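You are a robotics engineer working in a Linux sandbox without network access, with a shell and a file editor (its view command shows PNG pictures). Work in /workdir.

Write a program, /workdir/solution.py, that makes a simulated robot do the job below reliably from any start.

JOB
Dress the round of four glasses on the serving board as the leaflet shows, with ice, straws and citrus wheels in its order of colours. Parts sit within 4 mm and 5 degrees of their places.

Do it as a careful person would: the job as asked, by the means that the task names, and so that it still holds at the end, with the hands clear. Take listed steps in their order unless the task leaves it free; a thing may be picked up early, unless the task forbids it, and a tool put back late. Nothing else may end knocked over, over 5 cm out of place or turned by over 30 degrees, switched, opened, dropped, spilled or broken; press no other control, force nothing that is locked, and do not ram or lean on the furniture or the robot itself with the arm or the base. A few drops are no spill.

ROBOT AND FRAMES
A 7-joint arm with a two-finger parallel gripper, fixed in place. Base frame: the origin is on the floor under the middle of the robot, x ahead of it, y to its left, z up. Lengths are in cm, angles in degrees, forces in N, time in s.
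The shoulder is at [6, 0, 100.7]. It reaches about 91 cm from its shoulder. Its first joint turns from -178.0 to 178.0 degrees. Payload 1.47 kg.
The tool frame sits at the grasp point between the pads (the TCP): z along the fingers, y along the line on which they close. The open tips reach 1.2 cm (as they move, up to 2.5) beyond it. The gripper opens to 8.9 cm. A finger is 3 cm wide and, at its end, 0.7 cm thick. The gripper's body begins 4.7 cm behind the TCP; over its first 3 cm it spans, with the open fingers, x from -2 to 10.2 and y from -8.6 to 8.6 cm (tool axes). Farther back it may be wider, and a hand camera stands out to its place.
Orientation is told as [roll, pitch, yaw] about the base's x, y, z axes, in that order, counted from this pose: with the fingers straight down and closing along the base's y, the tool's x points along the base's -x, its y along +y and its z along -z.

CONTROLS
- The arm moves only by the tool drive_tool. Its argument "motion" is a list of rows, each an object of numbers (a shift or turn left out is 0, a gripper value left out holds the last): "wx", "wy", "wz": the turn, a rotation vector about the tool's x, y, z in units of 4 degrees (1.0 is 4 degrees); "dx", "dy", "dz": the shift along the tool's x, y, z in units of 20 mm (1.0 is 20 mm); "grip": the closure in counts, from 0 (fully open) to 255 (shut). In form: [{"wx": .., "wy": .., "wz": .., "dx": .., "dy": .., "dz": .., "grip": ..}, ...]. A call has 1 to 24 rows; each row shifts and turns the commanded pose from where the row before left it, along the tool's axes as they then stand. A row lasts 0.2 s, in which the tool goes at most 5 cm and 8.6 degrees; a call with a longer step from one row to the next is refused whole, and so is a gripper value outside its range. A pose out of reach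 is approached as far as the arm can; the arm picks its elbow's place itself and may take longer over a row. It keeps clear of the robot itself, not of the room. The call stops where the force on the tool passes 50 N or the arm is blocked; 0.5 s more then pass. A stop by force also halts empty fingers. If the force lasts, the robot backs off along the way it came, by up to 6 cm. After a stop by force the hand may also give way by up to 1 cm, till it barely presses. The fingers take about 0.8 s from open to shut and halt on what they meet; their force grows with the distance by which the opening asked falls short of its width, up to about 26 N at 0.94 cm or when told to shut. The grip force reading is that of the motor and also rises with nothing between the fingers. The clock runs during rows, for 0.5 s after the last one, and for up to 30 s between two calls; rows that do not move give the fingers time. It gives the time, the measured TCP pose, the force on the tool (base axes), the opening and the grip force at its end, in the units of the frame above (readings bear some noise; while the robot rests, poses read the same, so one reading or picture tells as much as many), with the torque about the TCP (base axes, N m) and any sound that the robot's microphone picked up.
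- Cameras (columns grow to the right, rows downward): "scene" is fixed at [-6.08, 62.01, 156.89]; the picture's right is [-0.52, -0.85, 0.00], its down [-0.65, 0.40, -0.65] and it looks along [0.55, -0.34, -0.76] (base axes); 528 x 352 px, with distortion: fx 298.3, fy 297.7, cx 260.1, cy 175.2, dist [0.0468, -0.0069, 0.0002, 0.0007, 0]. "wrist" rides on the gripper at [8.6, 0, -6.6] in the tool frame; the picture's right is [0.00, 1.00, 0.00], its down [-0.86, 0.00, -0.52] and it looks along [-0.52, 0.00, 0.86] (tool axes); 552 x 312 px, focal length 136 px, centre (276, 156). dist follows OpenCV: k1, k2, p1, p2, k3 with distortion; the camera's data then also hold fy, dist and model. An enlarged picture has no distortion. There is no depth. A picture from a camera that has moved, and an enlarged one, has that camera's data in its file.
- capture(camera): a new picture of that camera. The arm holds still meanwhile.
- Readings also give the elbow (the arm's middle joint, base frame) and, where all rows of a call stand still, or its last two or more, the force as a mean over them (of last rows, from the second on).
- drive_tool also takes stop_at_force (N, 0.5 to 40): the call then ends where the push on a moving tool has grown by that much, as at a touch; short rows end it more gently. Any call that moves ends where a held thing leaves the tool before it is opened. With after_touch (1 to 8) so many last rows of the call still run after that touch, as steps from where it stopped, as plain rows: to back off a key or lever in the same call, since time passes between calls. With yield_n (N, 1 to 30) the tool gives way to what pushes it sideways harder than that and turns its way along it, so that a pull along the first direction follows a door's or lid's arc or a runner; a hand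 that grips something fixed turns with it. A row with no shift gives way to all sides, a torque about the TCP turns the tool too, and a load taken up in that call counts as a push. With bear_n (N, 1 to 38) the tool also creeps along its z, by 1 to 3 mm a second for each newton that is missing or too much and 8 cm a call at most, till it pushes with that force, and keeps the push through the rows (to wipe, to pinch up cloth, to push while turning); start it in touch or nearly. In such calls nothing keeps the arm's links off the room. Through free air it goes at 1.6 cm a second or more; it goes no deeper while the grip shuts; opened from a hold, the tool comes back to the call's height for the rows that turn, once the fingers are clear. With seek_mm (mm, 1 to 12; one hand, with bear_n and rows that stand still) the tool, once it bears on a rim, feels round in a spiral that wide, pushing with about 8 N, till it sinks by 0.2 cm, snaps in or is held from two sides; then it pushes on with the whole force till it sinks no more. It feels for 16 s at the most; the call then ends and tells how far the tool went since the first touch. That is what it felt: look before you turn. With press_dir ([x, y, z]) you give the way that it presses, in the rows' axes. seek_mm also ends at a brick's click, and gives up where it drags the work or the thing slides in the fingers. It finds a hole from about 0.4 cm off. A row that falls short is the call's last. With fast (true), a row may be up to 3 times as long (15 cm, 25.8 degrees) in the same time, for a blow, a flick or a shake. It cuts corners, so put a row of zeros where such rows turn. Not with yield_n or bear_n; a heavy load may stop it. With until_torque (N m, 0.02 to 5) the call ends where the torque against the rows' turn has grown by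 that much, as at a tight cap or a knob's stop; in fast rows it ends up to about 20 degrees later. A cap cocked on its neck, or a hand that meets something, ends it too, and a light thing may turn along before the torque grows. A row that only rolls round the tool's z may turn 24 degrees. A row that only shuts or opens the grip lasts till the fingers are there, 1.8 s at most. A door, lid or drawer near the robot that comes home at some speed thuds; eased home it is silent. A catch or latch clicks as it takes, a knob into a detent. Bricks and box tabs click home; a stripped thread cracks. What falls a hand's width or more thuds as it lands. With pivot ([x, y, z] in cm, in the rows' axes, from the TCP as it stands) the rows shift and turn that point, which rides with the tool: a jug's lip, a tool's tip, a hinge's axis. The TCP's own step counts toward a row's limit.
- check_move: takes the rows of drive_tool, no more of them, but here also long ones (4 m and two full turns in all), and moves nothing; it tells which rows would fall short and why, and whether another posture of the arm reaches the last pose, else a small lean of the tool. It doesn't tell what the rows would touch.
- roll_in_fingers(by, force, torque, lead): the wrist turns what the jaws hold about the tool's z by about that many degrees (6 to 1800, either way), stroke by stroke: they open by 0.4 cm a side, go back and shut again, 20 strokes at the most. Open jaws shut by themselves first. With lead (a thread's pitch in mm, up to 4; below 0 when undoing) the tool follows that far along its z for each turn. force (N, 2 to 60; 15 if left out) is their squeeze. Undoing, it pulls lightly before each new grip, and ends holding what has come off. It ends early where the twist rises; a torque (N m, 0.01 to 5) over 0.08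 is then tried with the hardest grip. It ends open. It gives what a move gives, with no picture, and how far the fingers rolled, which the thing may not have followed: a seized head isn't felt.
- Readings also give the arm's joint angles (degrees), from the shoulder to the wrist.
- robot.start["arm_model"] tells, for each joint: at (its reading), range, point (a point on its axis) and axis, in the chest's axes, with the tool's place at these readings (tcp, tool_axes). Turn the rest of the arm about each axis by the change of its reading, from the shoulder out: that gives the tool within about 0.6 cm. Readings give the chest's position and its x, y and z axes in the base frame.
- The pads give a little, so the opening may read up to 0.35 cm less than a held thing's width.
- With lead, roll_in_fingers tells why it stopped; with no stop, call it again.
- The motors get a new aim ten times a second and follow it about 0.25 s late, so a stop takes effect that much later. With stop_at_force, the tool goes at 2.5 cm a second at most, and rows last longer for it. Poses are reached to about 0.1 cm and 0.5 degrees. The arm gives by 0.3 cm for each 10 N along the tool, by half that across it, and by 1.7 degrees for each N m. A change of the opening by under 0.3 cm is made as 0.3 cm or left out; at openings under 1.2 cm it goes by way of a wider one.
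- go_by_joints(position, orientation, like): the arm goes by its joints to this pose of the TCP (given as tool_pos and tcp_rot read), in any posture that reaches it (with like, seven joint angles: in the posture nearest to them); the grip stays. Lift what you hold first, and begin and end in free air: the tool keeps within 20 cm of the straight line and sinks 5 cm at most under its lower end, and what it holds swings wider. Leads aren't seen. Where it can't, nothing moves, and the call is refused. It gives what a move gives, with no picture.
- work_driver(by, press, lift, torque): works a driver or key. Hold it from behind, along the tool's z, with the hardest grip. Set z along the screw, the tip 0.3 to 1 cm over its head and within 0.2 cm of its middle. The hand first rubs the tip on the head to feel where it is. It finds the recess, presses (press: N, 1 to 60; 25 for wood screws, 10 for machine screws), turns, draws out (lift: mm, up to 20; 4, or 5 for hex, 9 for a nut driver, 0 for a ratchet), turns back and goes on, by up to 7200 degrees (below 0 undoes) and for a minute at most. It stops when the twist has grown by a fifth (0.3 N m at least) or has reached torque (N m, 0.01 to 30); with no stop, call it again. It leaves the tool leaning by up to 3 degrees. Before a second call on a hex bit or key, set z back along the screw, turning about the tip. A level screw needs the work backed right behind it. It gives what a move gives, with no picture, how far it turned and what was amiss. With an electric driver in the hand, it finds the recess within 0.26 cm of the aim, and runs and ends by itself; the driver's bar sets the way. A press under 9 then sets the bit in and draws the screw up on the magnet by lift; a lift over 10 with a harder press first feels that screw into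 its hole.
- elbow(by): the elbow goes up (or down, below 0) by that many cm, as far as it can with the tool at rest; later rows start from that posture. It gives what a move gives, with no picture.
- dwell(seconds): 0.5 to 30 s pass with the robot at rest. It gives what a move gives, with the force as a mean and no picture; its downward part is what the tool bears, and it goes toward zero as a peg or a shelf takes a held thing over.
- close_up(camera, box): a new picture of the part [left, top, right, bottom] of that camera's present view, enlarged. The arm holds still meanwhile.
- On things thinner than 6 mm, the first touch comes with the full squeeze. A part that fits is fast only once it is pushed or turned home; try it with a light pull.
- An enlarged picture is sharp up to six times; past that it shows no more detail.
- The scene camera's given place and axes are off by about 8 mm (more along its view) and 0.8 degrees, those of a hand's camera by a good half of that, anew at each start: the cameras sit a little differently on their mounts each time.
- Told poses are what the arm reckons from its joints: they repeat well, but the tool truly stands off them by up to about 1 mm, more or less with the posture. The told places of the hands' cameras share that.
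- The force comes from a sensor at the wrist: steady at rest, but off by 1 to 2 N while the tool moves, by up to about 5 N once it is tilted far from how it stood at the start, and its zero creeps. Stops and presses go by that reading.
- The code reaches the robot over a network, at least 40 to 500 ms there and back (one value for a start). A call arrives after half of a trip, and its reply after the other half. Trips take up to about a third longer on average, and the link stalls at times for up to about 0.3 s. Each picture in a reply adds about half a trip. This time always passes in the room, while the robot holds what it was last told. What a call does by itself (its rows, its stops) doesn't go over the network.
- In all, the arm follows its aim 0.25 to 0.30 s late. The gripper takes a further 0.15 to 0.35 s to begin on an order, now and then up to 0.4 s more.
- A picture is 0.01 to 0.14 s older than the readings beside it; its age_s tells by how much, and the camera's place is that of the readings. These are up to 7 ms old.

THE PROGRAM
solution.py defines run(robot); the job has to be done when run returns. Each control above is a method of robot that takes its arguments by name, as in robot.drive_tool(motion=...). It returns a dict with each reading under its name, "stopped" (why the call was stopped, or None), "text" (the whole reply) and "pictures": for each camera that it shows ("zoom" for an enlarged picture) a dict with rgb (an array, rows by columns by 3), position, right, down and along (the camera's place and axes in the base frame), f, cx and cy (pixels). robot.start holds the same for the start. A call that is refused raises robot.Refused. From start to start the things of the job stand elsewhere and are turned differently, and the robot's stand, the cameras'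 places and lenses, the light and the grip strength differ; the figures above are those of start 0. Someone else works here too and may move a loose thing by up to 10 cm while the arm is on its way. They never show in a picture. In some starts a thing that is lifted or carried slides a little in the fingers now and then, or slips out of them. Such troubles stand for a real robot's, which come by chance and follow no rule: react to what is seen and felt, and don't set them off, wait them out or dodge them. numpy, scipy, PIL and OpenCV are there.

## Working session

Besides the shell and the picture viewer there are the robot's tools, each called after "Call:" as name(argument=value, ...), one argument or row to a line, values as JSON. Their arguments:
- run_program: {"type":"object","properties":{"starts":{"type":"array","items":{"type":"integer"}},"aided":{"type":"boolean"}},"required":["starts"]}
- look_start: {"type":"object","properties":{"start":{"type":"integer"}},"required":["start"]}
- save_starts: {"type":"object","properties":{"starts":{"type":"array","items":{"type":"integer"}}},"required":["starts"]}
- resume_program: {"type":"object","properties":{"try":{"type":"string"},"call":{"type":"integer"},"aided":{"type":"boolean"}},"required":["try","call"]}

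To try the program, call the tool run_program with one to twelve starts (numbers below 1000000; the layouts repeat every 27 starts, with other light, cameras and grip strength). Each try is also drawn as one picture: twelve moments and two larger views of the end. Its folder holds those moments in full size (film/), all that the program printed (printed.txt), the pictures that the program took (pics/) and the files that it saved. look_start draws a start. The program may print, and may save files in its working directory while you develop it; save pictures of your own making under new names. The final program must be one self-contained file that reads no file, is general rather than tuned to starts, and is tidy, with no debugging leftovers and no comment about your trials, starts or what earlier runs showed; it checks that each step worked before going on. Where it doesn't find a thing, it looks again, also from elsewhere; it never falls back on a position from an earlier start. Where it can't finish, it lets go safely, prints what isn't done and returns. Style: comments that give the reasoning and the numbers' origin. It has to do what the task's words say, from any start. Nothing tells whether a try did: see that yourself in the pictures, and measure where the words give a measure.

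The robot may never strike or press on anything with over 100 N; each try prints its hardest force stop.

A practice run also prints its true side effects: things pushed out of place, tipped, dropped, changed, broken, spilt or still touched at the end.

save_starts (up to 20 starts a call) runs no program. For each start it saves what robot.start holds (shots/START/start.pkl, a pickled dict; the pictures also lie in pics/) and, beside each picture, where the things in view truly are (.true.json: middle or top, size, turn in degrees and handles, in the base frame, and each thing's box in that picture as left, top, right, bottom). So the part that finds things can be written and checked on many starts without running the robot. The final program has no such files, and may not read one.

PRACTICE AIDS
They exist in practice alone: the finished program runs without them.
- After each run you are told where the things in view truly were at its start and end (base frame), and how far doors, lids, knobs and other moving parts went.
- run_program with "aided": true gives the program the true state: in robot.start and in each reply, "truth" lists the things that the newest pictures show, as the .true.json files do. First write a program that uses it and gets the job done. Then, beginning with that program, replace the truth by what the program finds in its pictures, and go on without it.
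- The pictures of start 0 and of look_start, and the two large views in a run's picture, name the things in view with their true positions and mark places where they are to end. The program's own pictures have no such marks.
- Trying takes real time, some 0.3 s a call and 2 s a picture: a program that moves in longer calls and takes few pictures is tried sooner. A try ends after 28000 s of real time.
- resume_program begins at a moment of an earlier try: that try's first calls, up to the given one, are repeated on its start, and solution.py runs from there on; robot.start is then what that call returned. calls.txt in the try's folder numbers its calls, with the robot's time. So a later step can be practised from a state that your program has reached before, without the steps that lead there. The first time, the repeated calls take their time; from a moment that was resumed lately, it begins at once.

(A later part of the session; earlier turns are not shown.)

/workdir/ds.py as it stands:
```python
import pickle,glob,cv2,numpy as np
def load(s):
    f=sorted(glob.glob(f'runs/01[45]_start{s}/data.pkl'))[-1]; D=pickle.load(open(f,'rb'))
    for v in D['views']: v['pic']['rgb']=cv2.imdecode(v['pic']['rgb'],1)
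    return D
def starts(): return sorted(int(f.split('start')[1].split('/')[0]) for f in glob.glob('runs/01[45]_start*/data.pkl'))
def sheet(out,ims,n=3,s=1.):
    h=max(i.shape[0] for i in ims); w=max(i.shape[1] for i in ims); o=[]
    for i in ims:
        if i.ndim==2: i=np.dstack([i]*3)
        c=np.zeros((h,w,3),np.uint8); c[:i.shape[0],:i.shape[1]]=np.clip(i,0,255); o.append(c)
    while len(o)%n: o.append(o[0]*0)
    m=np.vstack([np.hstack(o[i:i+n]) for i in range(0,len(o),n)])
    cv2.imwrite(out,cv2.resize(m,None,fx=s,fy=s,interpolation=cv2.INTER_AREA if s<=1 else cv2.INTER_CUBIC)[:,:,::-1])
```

Call:
run_program(
  starts=[0,1,2,6,8,9,11,12,13,16,17,19],
  aided=true,
)

```text
start 0: the program ran to its end; ended at 117 s after 72 calls; force stops 0; side effects: none; picture: runs/015_start0/film.png
truly, at the start (base frame, cm): serving board middle [47.2, 31.5, 75.1], turned -46.0 degrees; collins glass middle [12.3, 45.2, 81.1], turned -6.0 degrees; long ice block middle [15.9, 52.8, 79.0], turned 130.0 degrees; cocktail straw middle [72.7, 6.3, 84.3], turned 130.0 degrees; lime wheel middle [71.2, 14.3, 78.4], turned -50.0 degrees; collins glass middle [41.9, 67.3, 80.7], turned -169.0 degrees; long ice block middle [52.8, 8.1, 78.4], turned -148.0 degrees; cocktail straw middle [63.5, -1.4, 84.3], turned 130.0 degrees; orange wheel middle [60.5, 5.2, 78.4], turned -50.0 degrees; collins glass middle [52.7, 47.3, 80.7], turned 20.0 degrees; long ice block middle [27.3, 27.0, 78.4], turned -151.0 degrees; cocktail straw middle [77.3, 10.2, 84.3], turned 130.0 degrees; collins glass middle [29.2, 53.9, 81.3], turned 107.0 degrees; long ice block middle [60.8, 29.9, 78.4], turned 140.0 degrees; cocktail straw middle [68.1, 2.4, 84.3], turned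 130.0 degrees; lemon wheel middle [65.9, 9.7, 78.4], turned -50.0 degrees
truly, at the end (base frame, cm): serving board middle [47.2, 31.5, 75.1], turned -46.0 degrees; collins glass middle [12.3, 45.2, 81.1], turned -6.0 degrees; long ice block middle [15.9, 52.8, 79.0], turned 130.0 degrees; cocktail straw middle [72.7, 6.3, 84.3], turned 130.0 degrees; lime wheel middle [71.2, 14.3, 78.4], turned -50.0 degrees; collins glass middle [41.9, 67.3, 80.7], turned -169.0 degrees; long ice block middle [52.8, 8.1, 78.4], turned -148.0 degrees; cocktail straw middle [63.5, -1.4, 84.3], turned 130.0 degrees; orange wheel middle [60.5, 5.2, 78.4], turned -50.0 degrees; collins glass middle [52.7, 47.3, 80.7], turned 20.0 degrees; long ice block middle [27.3, 27.0, 78.4], turned -151.0 degrees; cocktail straw middle [77.3, 10.2, 84.3], turned 130.0 degrees; collins glass middle [29.2, 53.9, 81.3], turned 107.0 degrees; long ice block middle [60.8, 29.9, 78.4], turned 140.0 degrees; cocktail straw middle [68.1, 2.4, 84.3], turned 130.0 degrees; lemon wheel middle [65.9, 9.7, 78.4], turned -50.0 degrees
0.27739621579197726

start 1: the program ran to its end; ended at 88 s after 72 calls; force stops 0; side effects: none; picture: runs/015_start1/film.png
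truly, at the start (base frame, cm): serving board middle [67.5, -3.6, 75.1], turned 95.0 degrees; collins glass middle [77.3, 19.7, 81.0], turned -146.0 degrees; long ice block middle [55.4, 12.5, 78.4], turned 80.0 degrees; cocktail straw middle [57.9, -35.9, 84.3], turned 86.0 degrees; lime wheel middle [62.3, -29.2, 78.4], turned -94.0 degrees; collins glass middle [57.9, 33.3, 81.3], turned 90.0 degrees; long ice block middle [42.7, -4.8, 78.4], turned 15.0 degrees; cocktail straw middle [45.9, -35.0, 84.3], turned 86.0 degrees; orange wheel middle [48.4, -28.2, 78.4], turned -94.0 degrees; collins glass middle [65.8, 21.7, 81.3], turned -21.0 degrees; long ice block middle [43.8, -21.2, 78.4], turned 117.0 degrees; cocktail straw middle [63.8, -36.3, 84.3], turned 86.0 degrees; collins glass middle [81.0, 32.6, 80.7], turned -75.0 degrees; long ice block middle [57.1, -8.8, 78.4], turned -102.0 degrees; cocktail straw middle [51.9, -35.5, 84.3], turned 86.0 degrees; lemon wheel middle [55.4, -28.7, 78.4], turned -94.0 degrees
truly, at the end (base frame, cm): serving board middle [67.5, -3.6, 75.1], turned 95.0 degrees; collins glass middle [77.3, 19.7, 81.0], turned -146.0 degrees; long ice block middle [55.4, 12.5, 78.4], turned 80.0 degrees; cocktail straw middle [57.9, -35.9, 84.3], turned 86.0 degrees; lime wheel middle [62.3, -29.2, 78.4], turned -94.0 degrees; collins glass middle [57.9, 33.3, 81.3], turned 90.0 degrees; long ice block middle [42.7, -4.8, 78.4], turned 15.0 degrees; cocktail straw middle [45.9, -35.0, 84.3], turned 86.0 degrees; orange wheel middle [48.4, -28.2, 78.4], turned -94.0 degrees; collins glass middle [65.8, 21.7, 81.3], turned -21.0 degrees; long ice block middle [43.8, -21.2, 78.4], turned 117.0 degrees; cocktail straw middle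 [63.8, -36.3, 84.3], turned 86.0 degrees; collins glass middle [81.0, 32.6, 80.7], turned -75.0 degrees; long ice block middle [57.1, -8.8, 78.4], turned -102.0 degrees; cocktail straw middle [51.9, -35.5, 84.3], turned 86.0 degrees; lemon wheel middle [55.4, -28.7, 78.4], turned -94.0 degrees
23.103607770491305

start 2: the program ran to its end; ended at 95 s after 72 calls; force stops 0; side effects: none; picture: runs/015_start2/film.png
truly, at the start (base frame, cm): serving board middle [50.0, -7.5, 75.1], turned -90.0 degrees; collins glass middle [62.1, 37.9, 81.0], turned -44.0 degrees; long ice block middle [60.1, -10.5, 78.4], turned 148.0 degrees; cocktail straw middle [50.0, -38.0, 84.3], turned 91.0 degrees; lime wheel middle [53.9, -31.0, 78.4], turned -89.0 degrees; collins glass middle [28.4, 12.8, 80.7], turned 94.0 degrees; long ice block middle [42.0, 4.7, 78.4], turned 104.0 degrees; cocktail straw middle [38.0, -38.2, 84.3], turned 91.0 degrees; orange wheel middle [39.9, -31.2, 78.4], turned -89.0 degrees; collins glass middle [38.0, 29.4, 81.3], turned -79.0 degrees; long ice block middle [41.0, -20.9, 78.4], turned 72.0 degrees; cocktail straw middle [56.0, -38.0, 84.3], turned 91.0 degrees; collins glass middle [61.3, 22.7, 81.3], turned -57.0 degrees; long ice block middle [46.0, -44.7, 78.4], turned 167.0 degrees; cocktail straw middle [44.0, -38.1, 84.3], turned 91.0 degrees; lemon wheel middle [46.9, -31.1, 78.4], turned -89.0 degrees
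truly, at the end (base frame, cm): serving board middle [50.0, -7.5, 75.1], turned -90.0 degrees; collins glass middle [62.1, 37.9, 81.0], turned -44.0 degrees; long ice block middle [60.1, -10.5, 78.4], turned 148.0 degrees; cocktail straw middle [50.0, -38.0, 84.3], turned 91.0 degrees; lime wheel middle [53.9, -31.0, 78.4], turned -89.0 degrees; collins glass middle [28.4, 12.8, 80.7], turned 94.0 degrees; long ice block middle [42.0, 4.7, 78.4], turned 104.0 degrees; cocktail straw middle [38.0, -38.2, 84.3], turned 91.0 degrees; orange wheel middle [39.9, -31.2, 78.4], turned -89.0 degrees; collins glass middle [38.0, 29.4, 81.3], turned -79.0 degrees; long ice block middle [41.0, -20.9, 78.4], turned 72.0 degrees; cocktail straw middle [56.0, -38.0, 84.3], turned 91.0 degrees; collins glass middle [61.3, 22.7, 81.3], turned -57.0 degrees; long ice block middle [46.0, -44.7, 78.4], turned 167.0 degrees; cocktail straw middle [44.0, -38.1, 84.3], turned 91.0 degrees; lemon wheel middle [46.9, -31.1, 78.4], turned -89.0 degrees
20.098951226419235

start 6: the program ran to its end; ended at 90 s after 72 calls; force stops 0; side effects: none; picture: runs/015_start6/film.png
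truly, at the start (base frame, cm): serving board middle [47.4, -8.3, 75.1], turned -86.0 degrees; collins glass middle [36.4, 30.9, 81.3], turned -59.0 degrees; long ice block middle [50.2, 15.9, 79.0], turned -44.0 degrees; cocktail straw middle [52.2, -42.9, 84.3], turned 82.0 degrees; lime wheel middle [57.2, -36.5, 78.4], turned -98.0 degrees; collins glass middle [46.5, 28.7, 81.3], turned -138.0 degrees; long ice block middle [59.0, -12.1, 78.4], turned 84.0 degrees; cocktail straw middle [40.3, -41.2, 84.3], turned 82.0 degrees; orange wheel middle [43.3, -34.5, 78.4], turned -98.0 degrees; collins glass middle [60.3, 6.5, 80.7], turned -167.0 degrees; long ice block middle [33.4, -34.2, 78.4], turned 15.0 degrees; cocktail straw middle [58.1, -43.7, 84.3], turned 82.0 degrees; collins glass middle [59.0, 17.3, 81.3], turned 168.0 degrees; long ice block middle [27.4, 15.3, 75.4], turned -109.0 degrees; cocktail straw middle [46.3, -42.0, 84.3], turned 82.0 degrees; lemon wheel middle [50.2, -35.5, 78.4], turned -98.0 degrees
truly, at the end (base frame, cm): serving board middle [47.4, -8.3, 75.1], turned -86.0 degrees; collins glass middle [36.4, 30.9, 81.3], turned -59.0 degrees; long ice block middle [50.2, 15.9, 79.0], turned -44.0 degrees; cocktail straw middle [52.2, -42.9, 84.3], turned 82.0 degrees; lime wheel middle [57.2, -36.5, 78.4], turned -98.0 degrees; collins glass middle [46.5, 28.7, 81.3], turned -138.0 degrees; long ice block middle [59.0, -12.1, 78.4], turned 84.0 degrees; cocktail straw middle [40.3, -41.2, 84.3], turned 82.0 degrees; orange wheel middle [43.3, -34.5, 78.4], turned -98.0 degrees; collins glass middle [60.3, 6.5, 80.7], turned -167.0 degrees; long ice block middle [33.4, -34.2, 78.4], turned 15.0 degrees; cocktail straw middle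 [58.1, -43.7, 84.3], turned 82.0 degrees; collins glass middle [59.0, 17.3, 81.3], turned 168.0 degrees; long ice block middle [27.4, 15.3, 75.4], turned -109.0 degrees; cocktail straw middle [46.3, -42.0, 84.3], turned 82.0 degrees; lemon wheel middle [50.2, -35.5, 78.4], turned -98.0 degrees
20.471779722284566

start 8: the program ran to its end; ended at 84 s after 72 calls; force stops 0; side effects: none; picture: runs/015_start8/film.png
truly, at the start (base frame, cm): serving board middle [53.7, -11.3, 75.1], turned -84.0 degrees; collins glass middle [39.2, 7.8, 81.1], turned -88.0 degrees; long ice block middle [44.0, -21.4, 78.4], turned 92.0 degrees; cocktail straw middle [41.5, -43.4, 84.3], turned 90.0 degrees; lime wheel middle [45.5, -36.4, 78.4], turned -90.0 degrees; collins glass middle [66.9, 22.6, 80.7], turned 131.0 degrees; long ice block middle [38.6, 24.6, 79.0], turned -57.0 degrees; cocktail straw middle [29.5, -43.3, 84.3], turned 90.0 degrees; orange wheel middle [31.5, -36.3, 78.4], turned -90.0 degrees; collins glass middle [28.4, 18.2, 81.0], turned -16.0 degrees; long ice block middle [30.2, 3.6, 75.4], turned -114.0 degrees; cocktail straw middle [47.5, -43.4, 84.3], turned 90.0 degrees; collins glass middle [56.5, 16.4, 81.3], turned 145.0 degrees; long ice block middle [48.8, -51.2, 78.4], turned -175.0 degrees; cocktail straw middle [35.5, -43.4, 84.3], turned 90.0 degrees; lemon wheel middle [38.5, -36.4, 78.4], turned -90.0 degrees
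truly, at the end (base frame, cm): serving board middle [53.7, -11.3, 75.1], turned -84.0 degrees; collins glass middle [39.2, 7.8, 81.1], turned -88.0 degrees; long ice block middle [44.0, -21.4, 78.4], turned 92.0 degrees; cocktail straw middle [41.5, -43.4, 84.3], turned 90.0 degrees; lime wheel middle [45.5, -36.4, 78.4], turned -90.0 degrees; collins glass middle [66.9, 22.6, 80.7], turned 131.0 degrees; cocktail straw middle [29.5, -43.3, 84.3], turned 90.0 degrees; orange wheel middle [31.5, -36.3, 78.4], turned -90.0 degrees; collins glass middle [28.4, 18.2, 81.0], turned -16.0 degrees; long ice block middle [30.2, 3.6, 75.4], turned -114.0 degrees; cocktail straw middle [47.5, -43.4, 84.3], turned 90.0 degrees; collins glass middle [56.5, 16.4, 81.3], turned 145.0 degrees; long ice block middle [48.8, -51.2, 78.4], turned -175.0 degrees; cocktail straw middle [35.5, -43.4, 84.3], turned 90.0 degrees; lemon wheel middle [38.5, -36.4, 78.4], turned -90.0 degrees; ice rack middle [34.5, -12.5, 75.5], turned -90.0 degrees
15.489150944859583

start 9: the program ran to its end; ended at 86 s after 72 calls; force stops 0; side effects: none; picture: runs/015_start9/film.png
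truly, at the start (base frame, cm): serving board middle [38.2, 40.8, 75.1], turned 136.0 degrees; collins glass middle [35.7, 63.9, 80.7], turned 110.0 degrees; long ice block middle [40.0, 15.7, 78.4], turned -167.0 degrees; cocktail straw middle [62.6, 15.8, 84.3], turned 131.0 degrees; lime wheel middle [61.1, 23.7, 78.4], turned -49.0 degrees; collins glass middle [11.3, 54.5, 81.3], turned -129.0 degrees; long ice block middle [1.6, 50.3, 79.0], turned -40.0 degrees; cocktail straw middle [53.5, 8.0, 84.3], turned 131.0 degrees; orange wheel middle [50.5, 14.6, 78.4], turned -49.0 degrees; collins glass middle [8.9, 46.0, 81.3], turned -38.0 degrees; long ice block middle [24.4, 19.8, 78.4], turned 67.0 degrees; cocktail straw middle [67.2, 19.7, 84.3], turned 131.0 degrees; collins glass middle [19.9, 61.7, 81.3], turned -33.0 degrees; long ice block middle [27.3, 38.8, 78.4], turned 19.0 degrees; cocktail straw middle [58.1, 11.9, 84.3], turned 131.0 degrees; lemon wheel middle [55.8, 19.1, 78.4], turned -49.0 degrees
truly, at the end (base frame, cm): serving board middle [38.2, 40.8, 75.1], turned 136.0 degrees; collins glass middle [35.7, 63.9, 80.7], turned 110.0 degrees; long ice block middle [40.0, 15.7, 78.4], turned -167.0 degrees; cocktail straw middle [62.6, 15.8, 84.3], turned 131.0 degrees; lime wheel middle [61.1, 23.7, 78.4], turned -49.0 degrees; collins glass middle [11.3, 54.5, 81.3], turned -129.0 degrees; long ice block middle [1.6, 50.3, 79.0], turned -40.0 degrees; cocktail straw middle [53.5, 8.0, 84.3], turned 131.0 degrees; orange wheel middle [50.5, 14.6, 78.4], turned -49.0 degrees; collins glass middle [8.9, 46.0, 81.3], turned -38.0 degrees; long ice block middle [24.4, 19.8, 78.4], turned 67.0 degrees; cocktail straw middle [67.2,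 19.7, 84.3], turned 131.0 degrees; collins glass middle [19.9, 61.7, 81.3], turned -33.0 degrees; long ice block middle [27.3, 38.8, 78.4], turned 19.0 degrees; cocktail straw middle [58.1, 11.9, 84.3], turned 131.0 degrees; lemon wheel middle [55.8, 19.1, 78.4], turned -49.0 degrees
0.3285949676931775

start 11: the program ran to its end; ended at 89 s after 72 calls; force stops 0; side effects: none; picture: runs/015_start11/film.png
truly, at the start (base frame, cm): serving board middle [44.0, 45.2, 75.1], turned -48.0 degrees; collins glass middle [21.1, 52.4, 81.1], turned -101.0 degrees; long ice block middle [27.6, 68.7, 79.0], turned -133.0 degrees; cocktail straw middle [65.5, 19.0, 84.3], turned 132.0 degrees; lime wheel middle [63.7, 26.8, 78.4], turned -48.0 degrees; collins glass middle [44.7, 67.6, 80.7], turned 4.0 degrees; long ice block middle [28.5, 30.7, 78.4], turned 12.0 degrees; cocktail straw middle [56.6, 10.9, 84.3], turned 132.0 degrees; orange wheel middle [53.4, 17.4, 78.4], turned -48.0 degrees; collins glass middle [7.3, 58.8, 81.3], turned 44.0 degrees; long ice block middle [54.7, 47.7, 78.4], turned 96.0 degrees; cocktail straw middle [69.9, 23.0, 84.3], turned 132.0 degrees; collins glass middle [19.9, 71.7, 81.3], turned 86.0 degrees; long ice block middle [26.0, 53.1, 75.4], turned 17.0 degrees; cocktail straw middle [61.0, 14.9, 84.3], turned 132.0 degrees; lemon wheel middle [58.6, 22.1, 78.4], turned -48.0 degrees
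truly, at the end (base frame, cm): serving board middle [44.0, 45.2, 75.1], turned -48.0 degrees; collins glass middle [21.1, 52.4, 81.1], turned -101.0 degrees; long ice block middle [27.6, 68.7, 79.0], turned -133.0 degrees; cocktail straw middle [65.5, 19.0, 84.3], turned 132.0 degrees; lime wheel middle [63.7, 26.8, 78.4], turned -48.0 degrees; collins glass middle [44.7, 67.6, 80.7], turned 4.0 degrees; long ice block middle [28.5, 30.7, 78.4], turned 12.0 degrees; cocktail straw middle [56.6, 10.9, 84.3], turned 132.0 degrees; orange wheel middle [53.4, 17.4, 78.4], turned -48.0 degrees; collins glass middle [7.3, 58.8, 81.3], turned 44.0 degrees; long ice block middle [54.7, 47.7, 78.4], turned 96.0 degrees; cocktail straw middle [69.9, 23.0, 84.3], turned 132.0 degrees; collins glass middle [19.9, 71.7, 81.3], turned 86.0 degrees; long ice block middle [26.0, 53.1, 75.4], turned 17.0 degrees; cocktail straw middle [61.0, 14.9, 84.3], turned 132.0 degrees; lemon wheel middle [58.6, 22.1, 78.4], turned -48.0 degrees
0.3170164416012502

start 12: the program ran to its end; ended at 108 s after 72 calls; force stops 0; side effects: none; picture: runs/015_start12/film.png
truly, at the start (base frame, cm): serving board middle [53.7, 1.3, 75.1], turned -100.0 degrees; collins glass middle [39.5, 25.9, 81.3], turned 9.0 degrees; long ice block middle [27.9, 5.5, 78.4], turned 139.0 degrees; cocktail straw middle [48.6, -31.0, 84.3], turned 98.0 degrees; lime wheel middle [51.6, -23.5, 78.4], turned -82.0 degrees; collins glass middle [33.9, 41.1, 81.3], turned -103.0 degrees; long ice block middle [37.6, -15.3, 78.4], turned -5.0 degrees; cocktail straw middle [36.7, -32.6, 84.3], turned 98.0 degrees; orange wheel middle [37.7, -25.4, 78.4], turned -82.0 degrees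; collins glass middle [58.1, 40.0, 81.1], turned -123.0 degrees; long ice block middle [29.2, -3.8, 78.4], turned -1.0 degrees; cocktail straw middle [54.5, -30.2, 84.3], turned 98.0 degrees; collins glass middle [67.1, 32.9, 80.7], turned 116.0 degrees; long ice block middle [28.2, -35.6, 78.4], turned -97.0 degrees; cocktail straw middle [42.6, -31.8, 84.3], turned 98.0 degrees; lemon wheel middle [44.7, -24.5, 78.4], turned -82.0 degrees
truly, at the end (base frame, cm): serving board middle [53.7, 1.3, 75.1], turned -100.0 degrees; collins glass middle [39.5, 25.9, 81.3], turned 9.0 degrees; long ice block middle [27.9, 5.5, 78.4], turned 139.0 degrees; cocktail straw middle [48.6, -31.0, 84.3], turned 98.0 degrees; lime wheel middle [51.6, -23.5, 78.4], turned -82.0 degrees; collins glass middle [33.9, 41.1, 81.3], turned -103.0 degrees; long ice block middle [37.6, -15.3, 78.4], turned -5.0 degrees; cocktail straw middle [36.7, -32.6, 84.3], turned 98.0 degrees; orange wheel middle [37.7, -25.4, 78.4], turned -82.0 degrees; collins glass middle [58.1, 40.0, 81.1], turned -123.0 degrees; long ice block middle [29.2, -3.8, 78.4], turned -1.0 degrees; cocktail straw middle [54.5, -30.2, 84.3], turned 98.0 degrees; collins glass middle [67.1, 32.9, 80.7], turned 116.0 degrees; long ice block middle [28.2, -35.6, 78.4], turned -97.0 degrees; cocktail straw middle [42.6, -31.8, 84.3], turned 98.0 degrees; lemon wheel middle [44.7, -24.5, 78.4], turned -82.0 degrees
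7.571498588972067

start 13: the program ran to its end; ended at 100 s after 72 calls; force stops 0; side effects: none; picture: runs/015_start13/film.png
truly, at the start (base frame, cm): serving board middle [50.9, 37.6, 75.1], turned -45.0 degrees; collins glass middle [51.1, 58.2, 80.7], turned -119.0 degrees; long ice block middle [50.6, 26.5, 78.4], turned 15.0 degrees; cocktail straw middle [68.2, 11.9, 84.3], turned 138.0 degrees; lime wheel middle [65.7, 19.6, 78.4], turned -42.0 degrees; collins glass middle [34.2, 81.0, 81.1], turned 114.0 degrees; long ice block middle [24.8, 65.6, 79.0], turned 163.0 degrees; cocktail straw middle [60.2, 3.0, 84.3], turned 138.0 degrees; orange wheel middle [56.4, 9.1, 78.4], turned -42.0 degrees; collins glass middle [25.6, 52.4, 81.3], turned -176.0 degrees; long ice block middle [44.9, 16.8, 78.4], turned -168.0 degrees; cocktail straw middle [72.2, 16.4, 84.3], turned 138.0 degrees; collins glass middle [30.0, 60.2, 81.3], turned 57.0 degrees; long ice block middle [27.6, 42.5, 78.4], turned 21.0 degrees; cocktail straw middle [64.2, 7.4, 84.3], turned 138.0 degrees; lemon wheel middle [61.0, 14.3, 78.4], turned -42.0 degrees
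truly, at the end (base frame, cm): serving board middle [50.9, 37.6, 75.1], turned -45.0 degrees; collins glass middle [51.1, 58.2, 80.7], turned -119.0 degrees; long ice block middle [50.6, 26.5, 78.4], turned 15.0 degrees; cocktail straw middle [68.2, 11.9, 84.3], turned 138.0 degrees; lime wheel middle [65.7, 19.6, 78.4], turned -42.0 degrees; collins glass middle [34.2, 81.0, 81.1], turned 114.0 degrees; long ice block middle [24.8, 65.6, 79.0], turned 163.0 degrees; cocktail straw middle [60.2, 3.0, 84.3], turned 138.0 degrees; orange wheel middle [56.4, 9.1, 78.4], turned -42.0 degrees; collins glass middle [25.6, 52.4, 81.3], turned -176.0 degrees; long ice block middle [44.9, 16.8, 78.4], turned -168.0 degrees; cocktail straw middle [72.2, 16.4, 84.3], turned 138.0 degrees; collins glass middle [30.0, 60.2, 81.3], turned 57.0 degrees; long ice block middle [27.6, 42.5, 78.4], turned 21.0 degrees; cocktail straw middle [64.2, 7.4, 84.3], turned 138.0 degrees; lemon wheel middle [61.0, 14.3, 78.4], turned -42.0 degrees
0.3359570981195356

start 16: the program ran to its end; ended at 99 s after 72 calls; force stops 0; side effects: none; picture: runs/015_start16/film.png
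truly, at the start (base frame, cm): serving board middle [34.5, 40.2, 75.1], turned -43.0 degrees; collins glass middle [3.6, 38.0, 80.7], turned 108.0 degrees; long ice block middle [0.5, 69.6, 75.4], turned -139.0 degrees; cocktail straw middle [66.7, 22.0, 84.3], turned 134.0 degrees; lime wheel middle [64.7, 29.9, 78.4], turned -46.0 degrees; collins glass middle [22.8, 72.2, 80.7], turned 126.0 degrees; long ice block middle [46.4, 5.6, 78.4], turned -77.0 degrees; cocktail straw middle [58.0, 13.8, 84.3], turned 134.0 degrees; orange wheel middle [54.6, 20.2, 78.4], turned -46.0 degrees; collins glass middle [16.3, 64.6, 81.3], turned 160.0 degrees; long ice block middle [41.0, 55.4, 78.4], turned -48.0 degrees; cocktail straw middle [71.0, 26.2, 84.3], turned 134.0 degrees; collins glass middle [35.0, 67.7, 80.7], turned -138.0 degrees; long ice block middle [46.0, 49.5, 78.4], turned -36.0 degrees; cocktail straw middle [62.3, 17.9, 84.3], turned 134.0 degrees; lemon wheel middle [59.7, 25.0, 78.4], turned -46.0 degrees
truly, at the end (base frame, cm): serving board middle [34.5, 40.2, 75.1], turned -43.0 degrees; collins glass middle [3.6, 38.0, 80.7], turned 108.0 degrees; long ice block middle [0.5, 69.6, 75.4], turned -139.0 degrees; cocktail straw middle [66.7, 22.0, 84.3], turned 134.0 degrees; lime wheel middle [64.7, 29.9, 78.4], turned -46.0 degrees; collins glass middle [22.8, 72.2, 80.7], turned 126.0 degrees; long ice block middle [46.4, 5.6, 78.4], turned -77.0 degrees; cocktail straw middle [58.0, 13.8, 84.3], turned 134.0 degrees; orange wheel middle [54.6, 20.2, 78.4], turned -46.0 degrees; collins glass middle [16.3, 64.6, 81.3], turned 160.0 degrees; long ice block middle [41.0, 55.4, 78.4], turned -48.0 degrees; cocktail straw middle [71.0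, 26.2, 84.3], turned 134.0 degrees; collins glass middle [35.0, 67.7, 80.7], turned -138.0 degrees; long ice block middle [46.0, 49.5, 78.4], turned -36.0 degrees; cocktail straw middle [62.3, 17.9, 84.3], turned 134.0 degrees; lemon wheel middle [59.7, 25.0, 78.4], turned -46.0 degrees
13.297122272530263

start 17: the program ran to its end; ended at 106 s after 72 calls; force stops 0; side effects: none; picture: runs/015_start17/film.png
truly, at the start (base frame, cm): serving board middle [43.1, 41.4, 75.1], turned -45.0 degrees; collins glass middle [9.9, 49.6, 80.7], turned 172.0 degrees; long ice block middle [56.3, 44.5, 78.4], turned -122.0 degrees; cocktail straw middle [68.6, 17.5, 84.3], turned 151.0 degrees; lime wheel middle [64.4, 24.4, 78.4], turned -29.0 degrees; collins glass middle [25.7, 61.4, 81.3], turned -102.0 degrees; long ice block middle [44.7, 62.0, 78.4], turned 36.0 degrees; cocktail straw middle [62.7, 7.0, 84.3], turned 151.0 degrees; orange wheel middle [57.6, 12.2, 78.4], turned -29.0 degrees; collins glass middle [35.3, 76.4, 80.7], turned 178.0 degrees; long ice block middle [19.0, 38.4, 75.4], turned 166.0 degrees; cocktail straw middle [71.5, 22.7, 84.3], turned 151.0 degrees; collins glass middle [38.0, 60.0, 81.0], turned -140.0 degrees; long ice block middle [42.8, 17.6, 78.4], turned 22.0 degrees; cocktail straw middle [65.7, 12.3, 84.3], turned 151.0 degrees; lemon wheel middle [61.0, 18.3, 78.4], turned -29.0 degrees
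truly, at the end (base frame, cm): serving board middle [43.1, 41.4, 75.1], turned -45.0 degrees; collins glass middle [9.9, 49.6, 80.7], turned 172.0 degrees; long ice block middle [56.3, 44.5, 78.4], turned -122.0 degrees; cocktail straw middle [68.6, 17.5, 84.3], turned 151.0 degrees; lime wheel middle [64.4, 24.4, 78.4], turned -29.0 degrees; collins glass middle [25.7, 61.4, 81.3], turned -102.0 degrees; long ice block middle [44.7, 62.0, 78.4], turned 36.0 degrees; cocktail straw middle [62.7, 7.0, 84.3], turned 151.0 degrees; orange wheel middle [57.6, 12.2, 78.4], turned -29.0 degrees; collins glass middle [35.3, 76.4, 80.7], turned 178.0 degrees; long ice block middle [19.0, 38.4, 75.4], turned 166.0 degrees; cocktail straw middle [71.5, 22.7, 84.3], turned 151.0 degrees; collins glass middle [38.0, 60.0, 81.0], turned -140.0 degrees; long ice block middle [42.8, 17.6, 78.4], turned 22.0 degrees; cocktail straw middle [65.7, 12.3, 84.3], turned 151.0 degrees; lemon wheel middle [61.0, 18.3, 78.4], turned -29.0 degrees
0.42350373186392964

start 19: the program ran to its end; ended at 101 s after 72 calls; force stops 0; side effects: none; picture: runs/015_start19/film.png
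truly, at the start (base frame, cm): serving board middle [48.6, 37.1, 75.1], turned -39.0 degrees; collins glass middle [36.0, 80.9, 80.7], turned -115.0 degrees; long ice block middle [32.7, 64.4, 79.0], turned -42.0 degrees; cocktail straw middle [69.2, 12.8, 84.3], turned 142.0 degrees; lime wheel middle [66.1, 20.3, 78.4], turned -38.0 degrees; collins glass middle [24.9, 65.8, 81.3], turned 117.0 degrees; long ice block middle [62.5, 42.0, 78.4], turned -48.0 degrees; cocktail straw middle [61.9, 3.3, 84.3], turned 142.0 degrees; orange wheel middle [57.5, 9.2, 78.4], turned -38.0 degrees; collins glass middle [20.0, 40.2, 80.7], turned -62.0 degrees; long ice block middle [25.0, 51.5, 79.0], turned -113.0 degrees; cocktail straw middle [72.9, 17.6, 84.3], turned 142.0 degrees; collins glass middle [11.9, 49.2, 81.1], turned -61.0 degrees; long ice block middle [80.9, 14.5, 78.4], turned -123.0 degrees; cocktail straw middle [65.5, 8.1, 84.3], turned 142.0 degrees; lemon wheel middle [61.8, 14.7, 78.4], turned -38.0 degrees
truly, at the end (base frame, cm): serving board middle [48.6, 37.1, 75.1], turned -39.0 degrees; collins glass middle [36.0, 80.9, 80.7], turned -115.0 degrees; long ice block middle [32.7, 64.4, 79.0], turned -42.0 degrees; cocktail straw middle [69.2, 12.8, 84.3], turned 142.0 degrees; lime wheel middle [66.1, 20.3, 78.4], turned -38.0 degrees; collins glass middle [24.9, 65.8, 81.3], turned 117.0 degrees; long ice block middle [62.5, 42.0, 78.4], turned -48.0 degrees; cocktail straw middle [61.9, 3.3, 84.3], turned 142.0 degrees; orange wheel middle [57.5, 9.2, 78.4], turned -38.0 degrees; collins glass middle [20.0, 40.2, 80.7], turned -62.0 degrees; long ice block middle [25.0, 51.5, 79.0], turned -113.0 degrees; cocktail straw middle [72.9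, 17.6, 84.3], turned 142.0 degrees; collins glass middle [11.9, 49.2, 81.1], turned -61.0 degrees; long ice block middle [80.9, 14.5, 78.4], turned -123.0 degrees; cocktail straw middle [65.5, 8.1, 84.3], turned 142.0 degrees; lemon wheel middle [61.8, 14.7, 78.4], turned -38.0 degrees
0.2555636866434093
```

```bash
cd /workdir; python3 -c "
from ds import *
from lib0 import *
for s in starts():
    D=load(s)
    for i,v in enumerate(D['views']):
        e=np.linalg.norm(v['want']-v['pose'][0])
        if e>.6:
            p=v['want']; print(s,i,v['tag'],round(e,1),'want r %.0f z %.0f'%(np.hypot(p[0]-6,p[1]),p[2]),'got r %.0f z %.0f'%(np.hypot(v['pose'][0][0]-6,v['pose'][0][1]),v['pose'][0][2]),v['q'])
R=[]
for s in starts():
    for v in load(s)['views']:
        if np.linalg.norm(v['want']-v['pose'][0])<.6:
            p,Q=v['pose']; d=p-24.7*Q[:,2]-[6,0,100.7]; dp=d@Q[:,2]; R.append((np.hypot(dp,np.linalg.norm(d-dp*Q[:,2])-7.6),v['q'][3],v['q'][5],np.hypot(*d[:2]),d[2]))
R=np.array(R); R=R[np.argsort(R[:,0])]; print(np.round(R[:6],1),np.round(R[-3:],1))
"
```

```text
1 6 cal 23.1 want r 54 z 97 got r 42 z 99 [-54.9, -49.0, 49.1, 152.5, 64.9, 40.0, -47.8]
1 6 cal 23.1 want r 54 z 97 got r 42 z 99 [-54.9, -49.0, 49.1, 152.5, 64.9, 40.0, -47.8]
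2 6 cal 20.1 want r 39 z 97 got r 26 z 99 [-60.5, -115.7, 35.9, 173.0, 61.4, 90.7, -35.2]
2 20 collins glass 4.8 want r 11 z 98 got r 15 z 98 [35.3, -112.1, 8.8, 173.8, 6.7, 94.2, 5.9]
6 6 cal 20.5 want r 34 z 97 got r 23 z 99 [-67.3, -115.3, 22.7, 176.0, 53.8, 94.4, -47.6]
6 14 collins glass 5.6 want r 37 z 98 got r 36 z 98 [-58.9, -115.5, 41.9, 149.1, 88.2, 125.4, -55.8]
6 15 collins glass 7.8 want r 28 z 98 got r 36 z 98 [-58.6, -115.8, 41.7, 149.4, 87.6, 125.4, -56.1]
6 31 long ice block 1.7 want r 20 z 98 got r 22 z 98 [-63.6, -103.9, 25.6, 165.4, 54.7, 114.5, -79.0]
6 32 long ice block 13.3 want r 17 z 98 got r 22 z 98 [-63.5, -104.0, 25.5, 165.4, 54.4, 114.7, -78.9]
8 6 cal 15.5 want r 38 z 97 got r 31 z 99 [-61.5, -106.5, 50.3, 169.8, 73.8, 77.6, -32.7]
8 15 collins glass 3.5 want r 19 z 98 got r 22 z 98 [-63.2, -115.3, 26.2, 165.8, 55.5, 116.5, -55.2]
8 25 collins glass 1.3 want r 14 z 98 got r 15 z 98 [30.2, -112.1, 4.0, 174.2, 8.1, 94.1, -7.2]
8 26 long ice block 14.9 want r 18 z 98 got r 15 z 98 [30.1, -112.1, 4.1, 174.1, 8.0, 94.3, -7.3]
12 17 long ice block 7.6 want r 14 z 98 got r 14 z 98 [-6.4, -111.7, 1.0, 173.8, 8.9, 95.3, -18.0]
12 27 long ice block 6.9 want r 15 z 98 got r 15 z 98 [-6.6, -111.0, -3.1, 174.4, -4.3, 92.5, 2.2]
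16 28 collins glass 5.0 want r 69 z 97 got r 64 z 97 [175.2, -56.9, -90.2, 105.2, -77.9, 57.0, 41.8]
16 29 collins glass 13.3 want r 69 z 97 got r 64 z 97 [175.2, -56.9, -90.2, 105.2, -77.9, 57.0, 41.8]
[[ 15.8 165.8 -19.8  18.2  13.6]
 [ 16.1 170.4  93.7  11.3  19.2]
 [ 16.9 169.6  94.5  12.2  19.1]
 [ 17.2 169.9  65.7  14.9  19. ]
 [ 17.2 172.9  86.9   8.8  19.7]
 [ 17.4 172.9  92.    7.2  19.9]] [[61.3 61.2 89.8 63.6 24.1]
 [61.3 61.2 89.8 63.6 24.1]
 [64.2 38.  89.1 62.8 34.4]]
```

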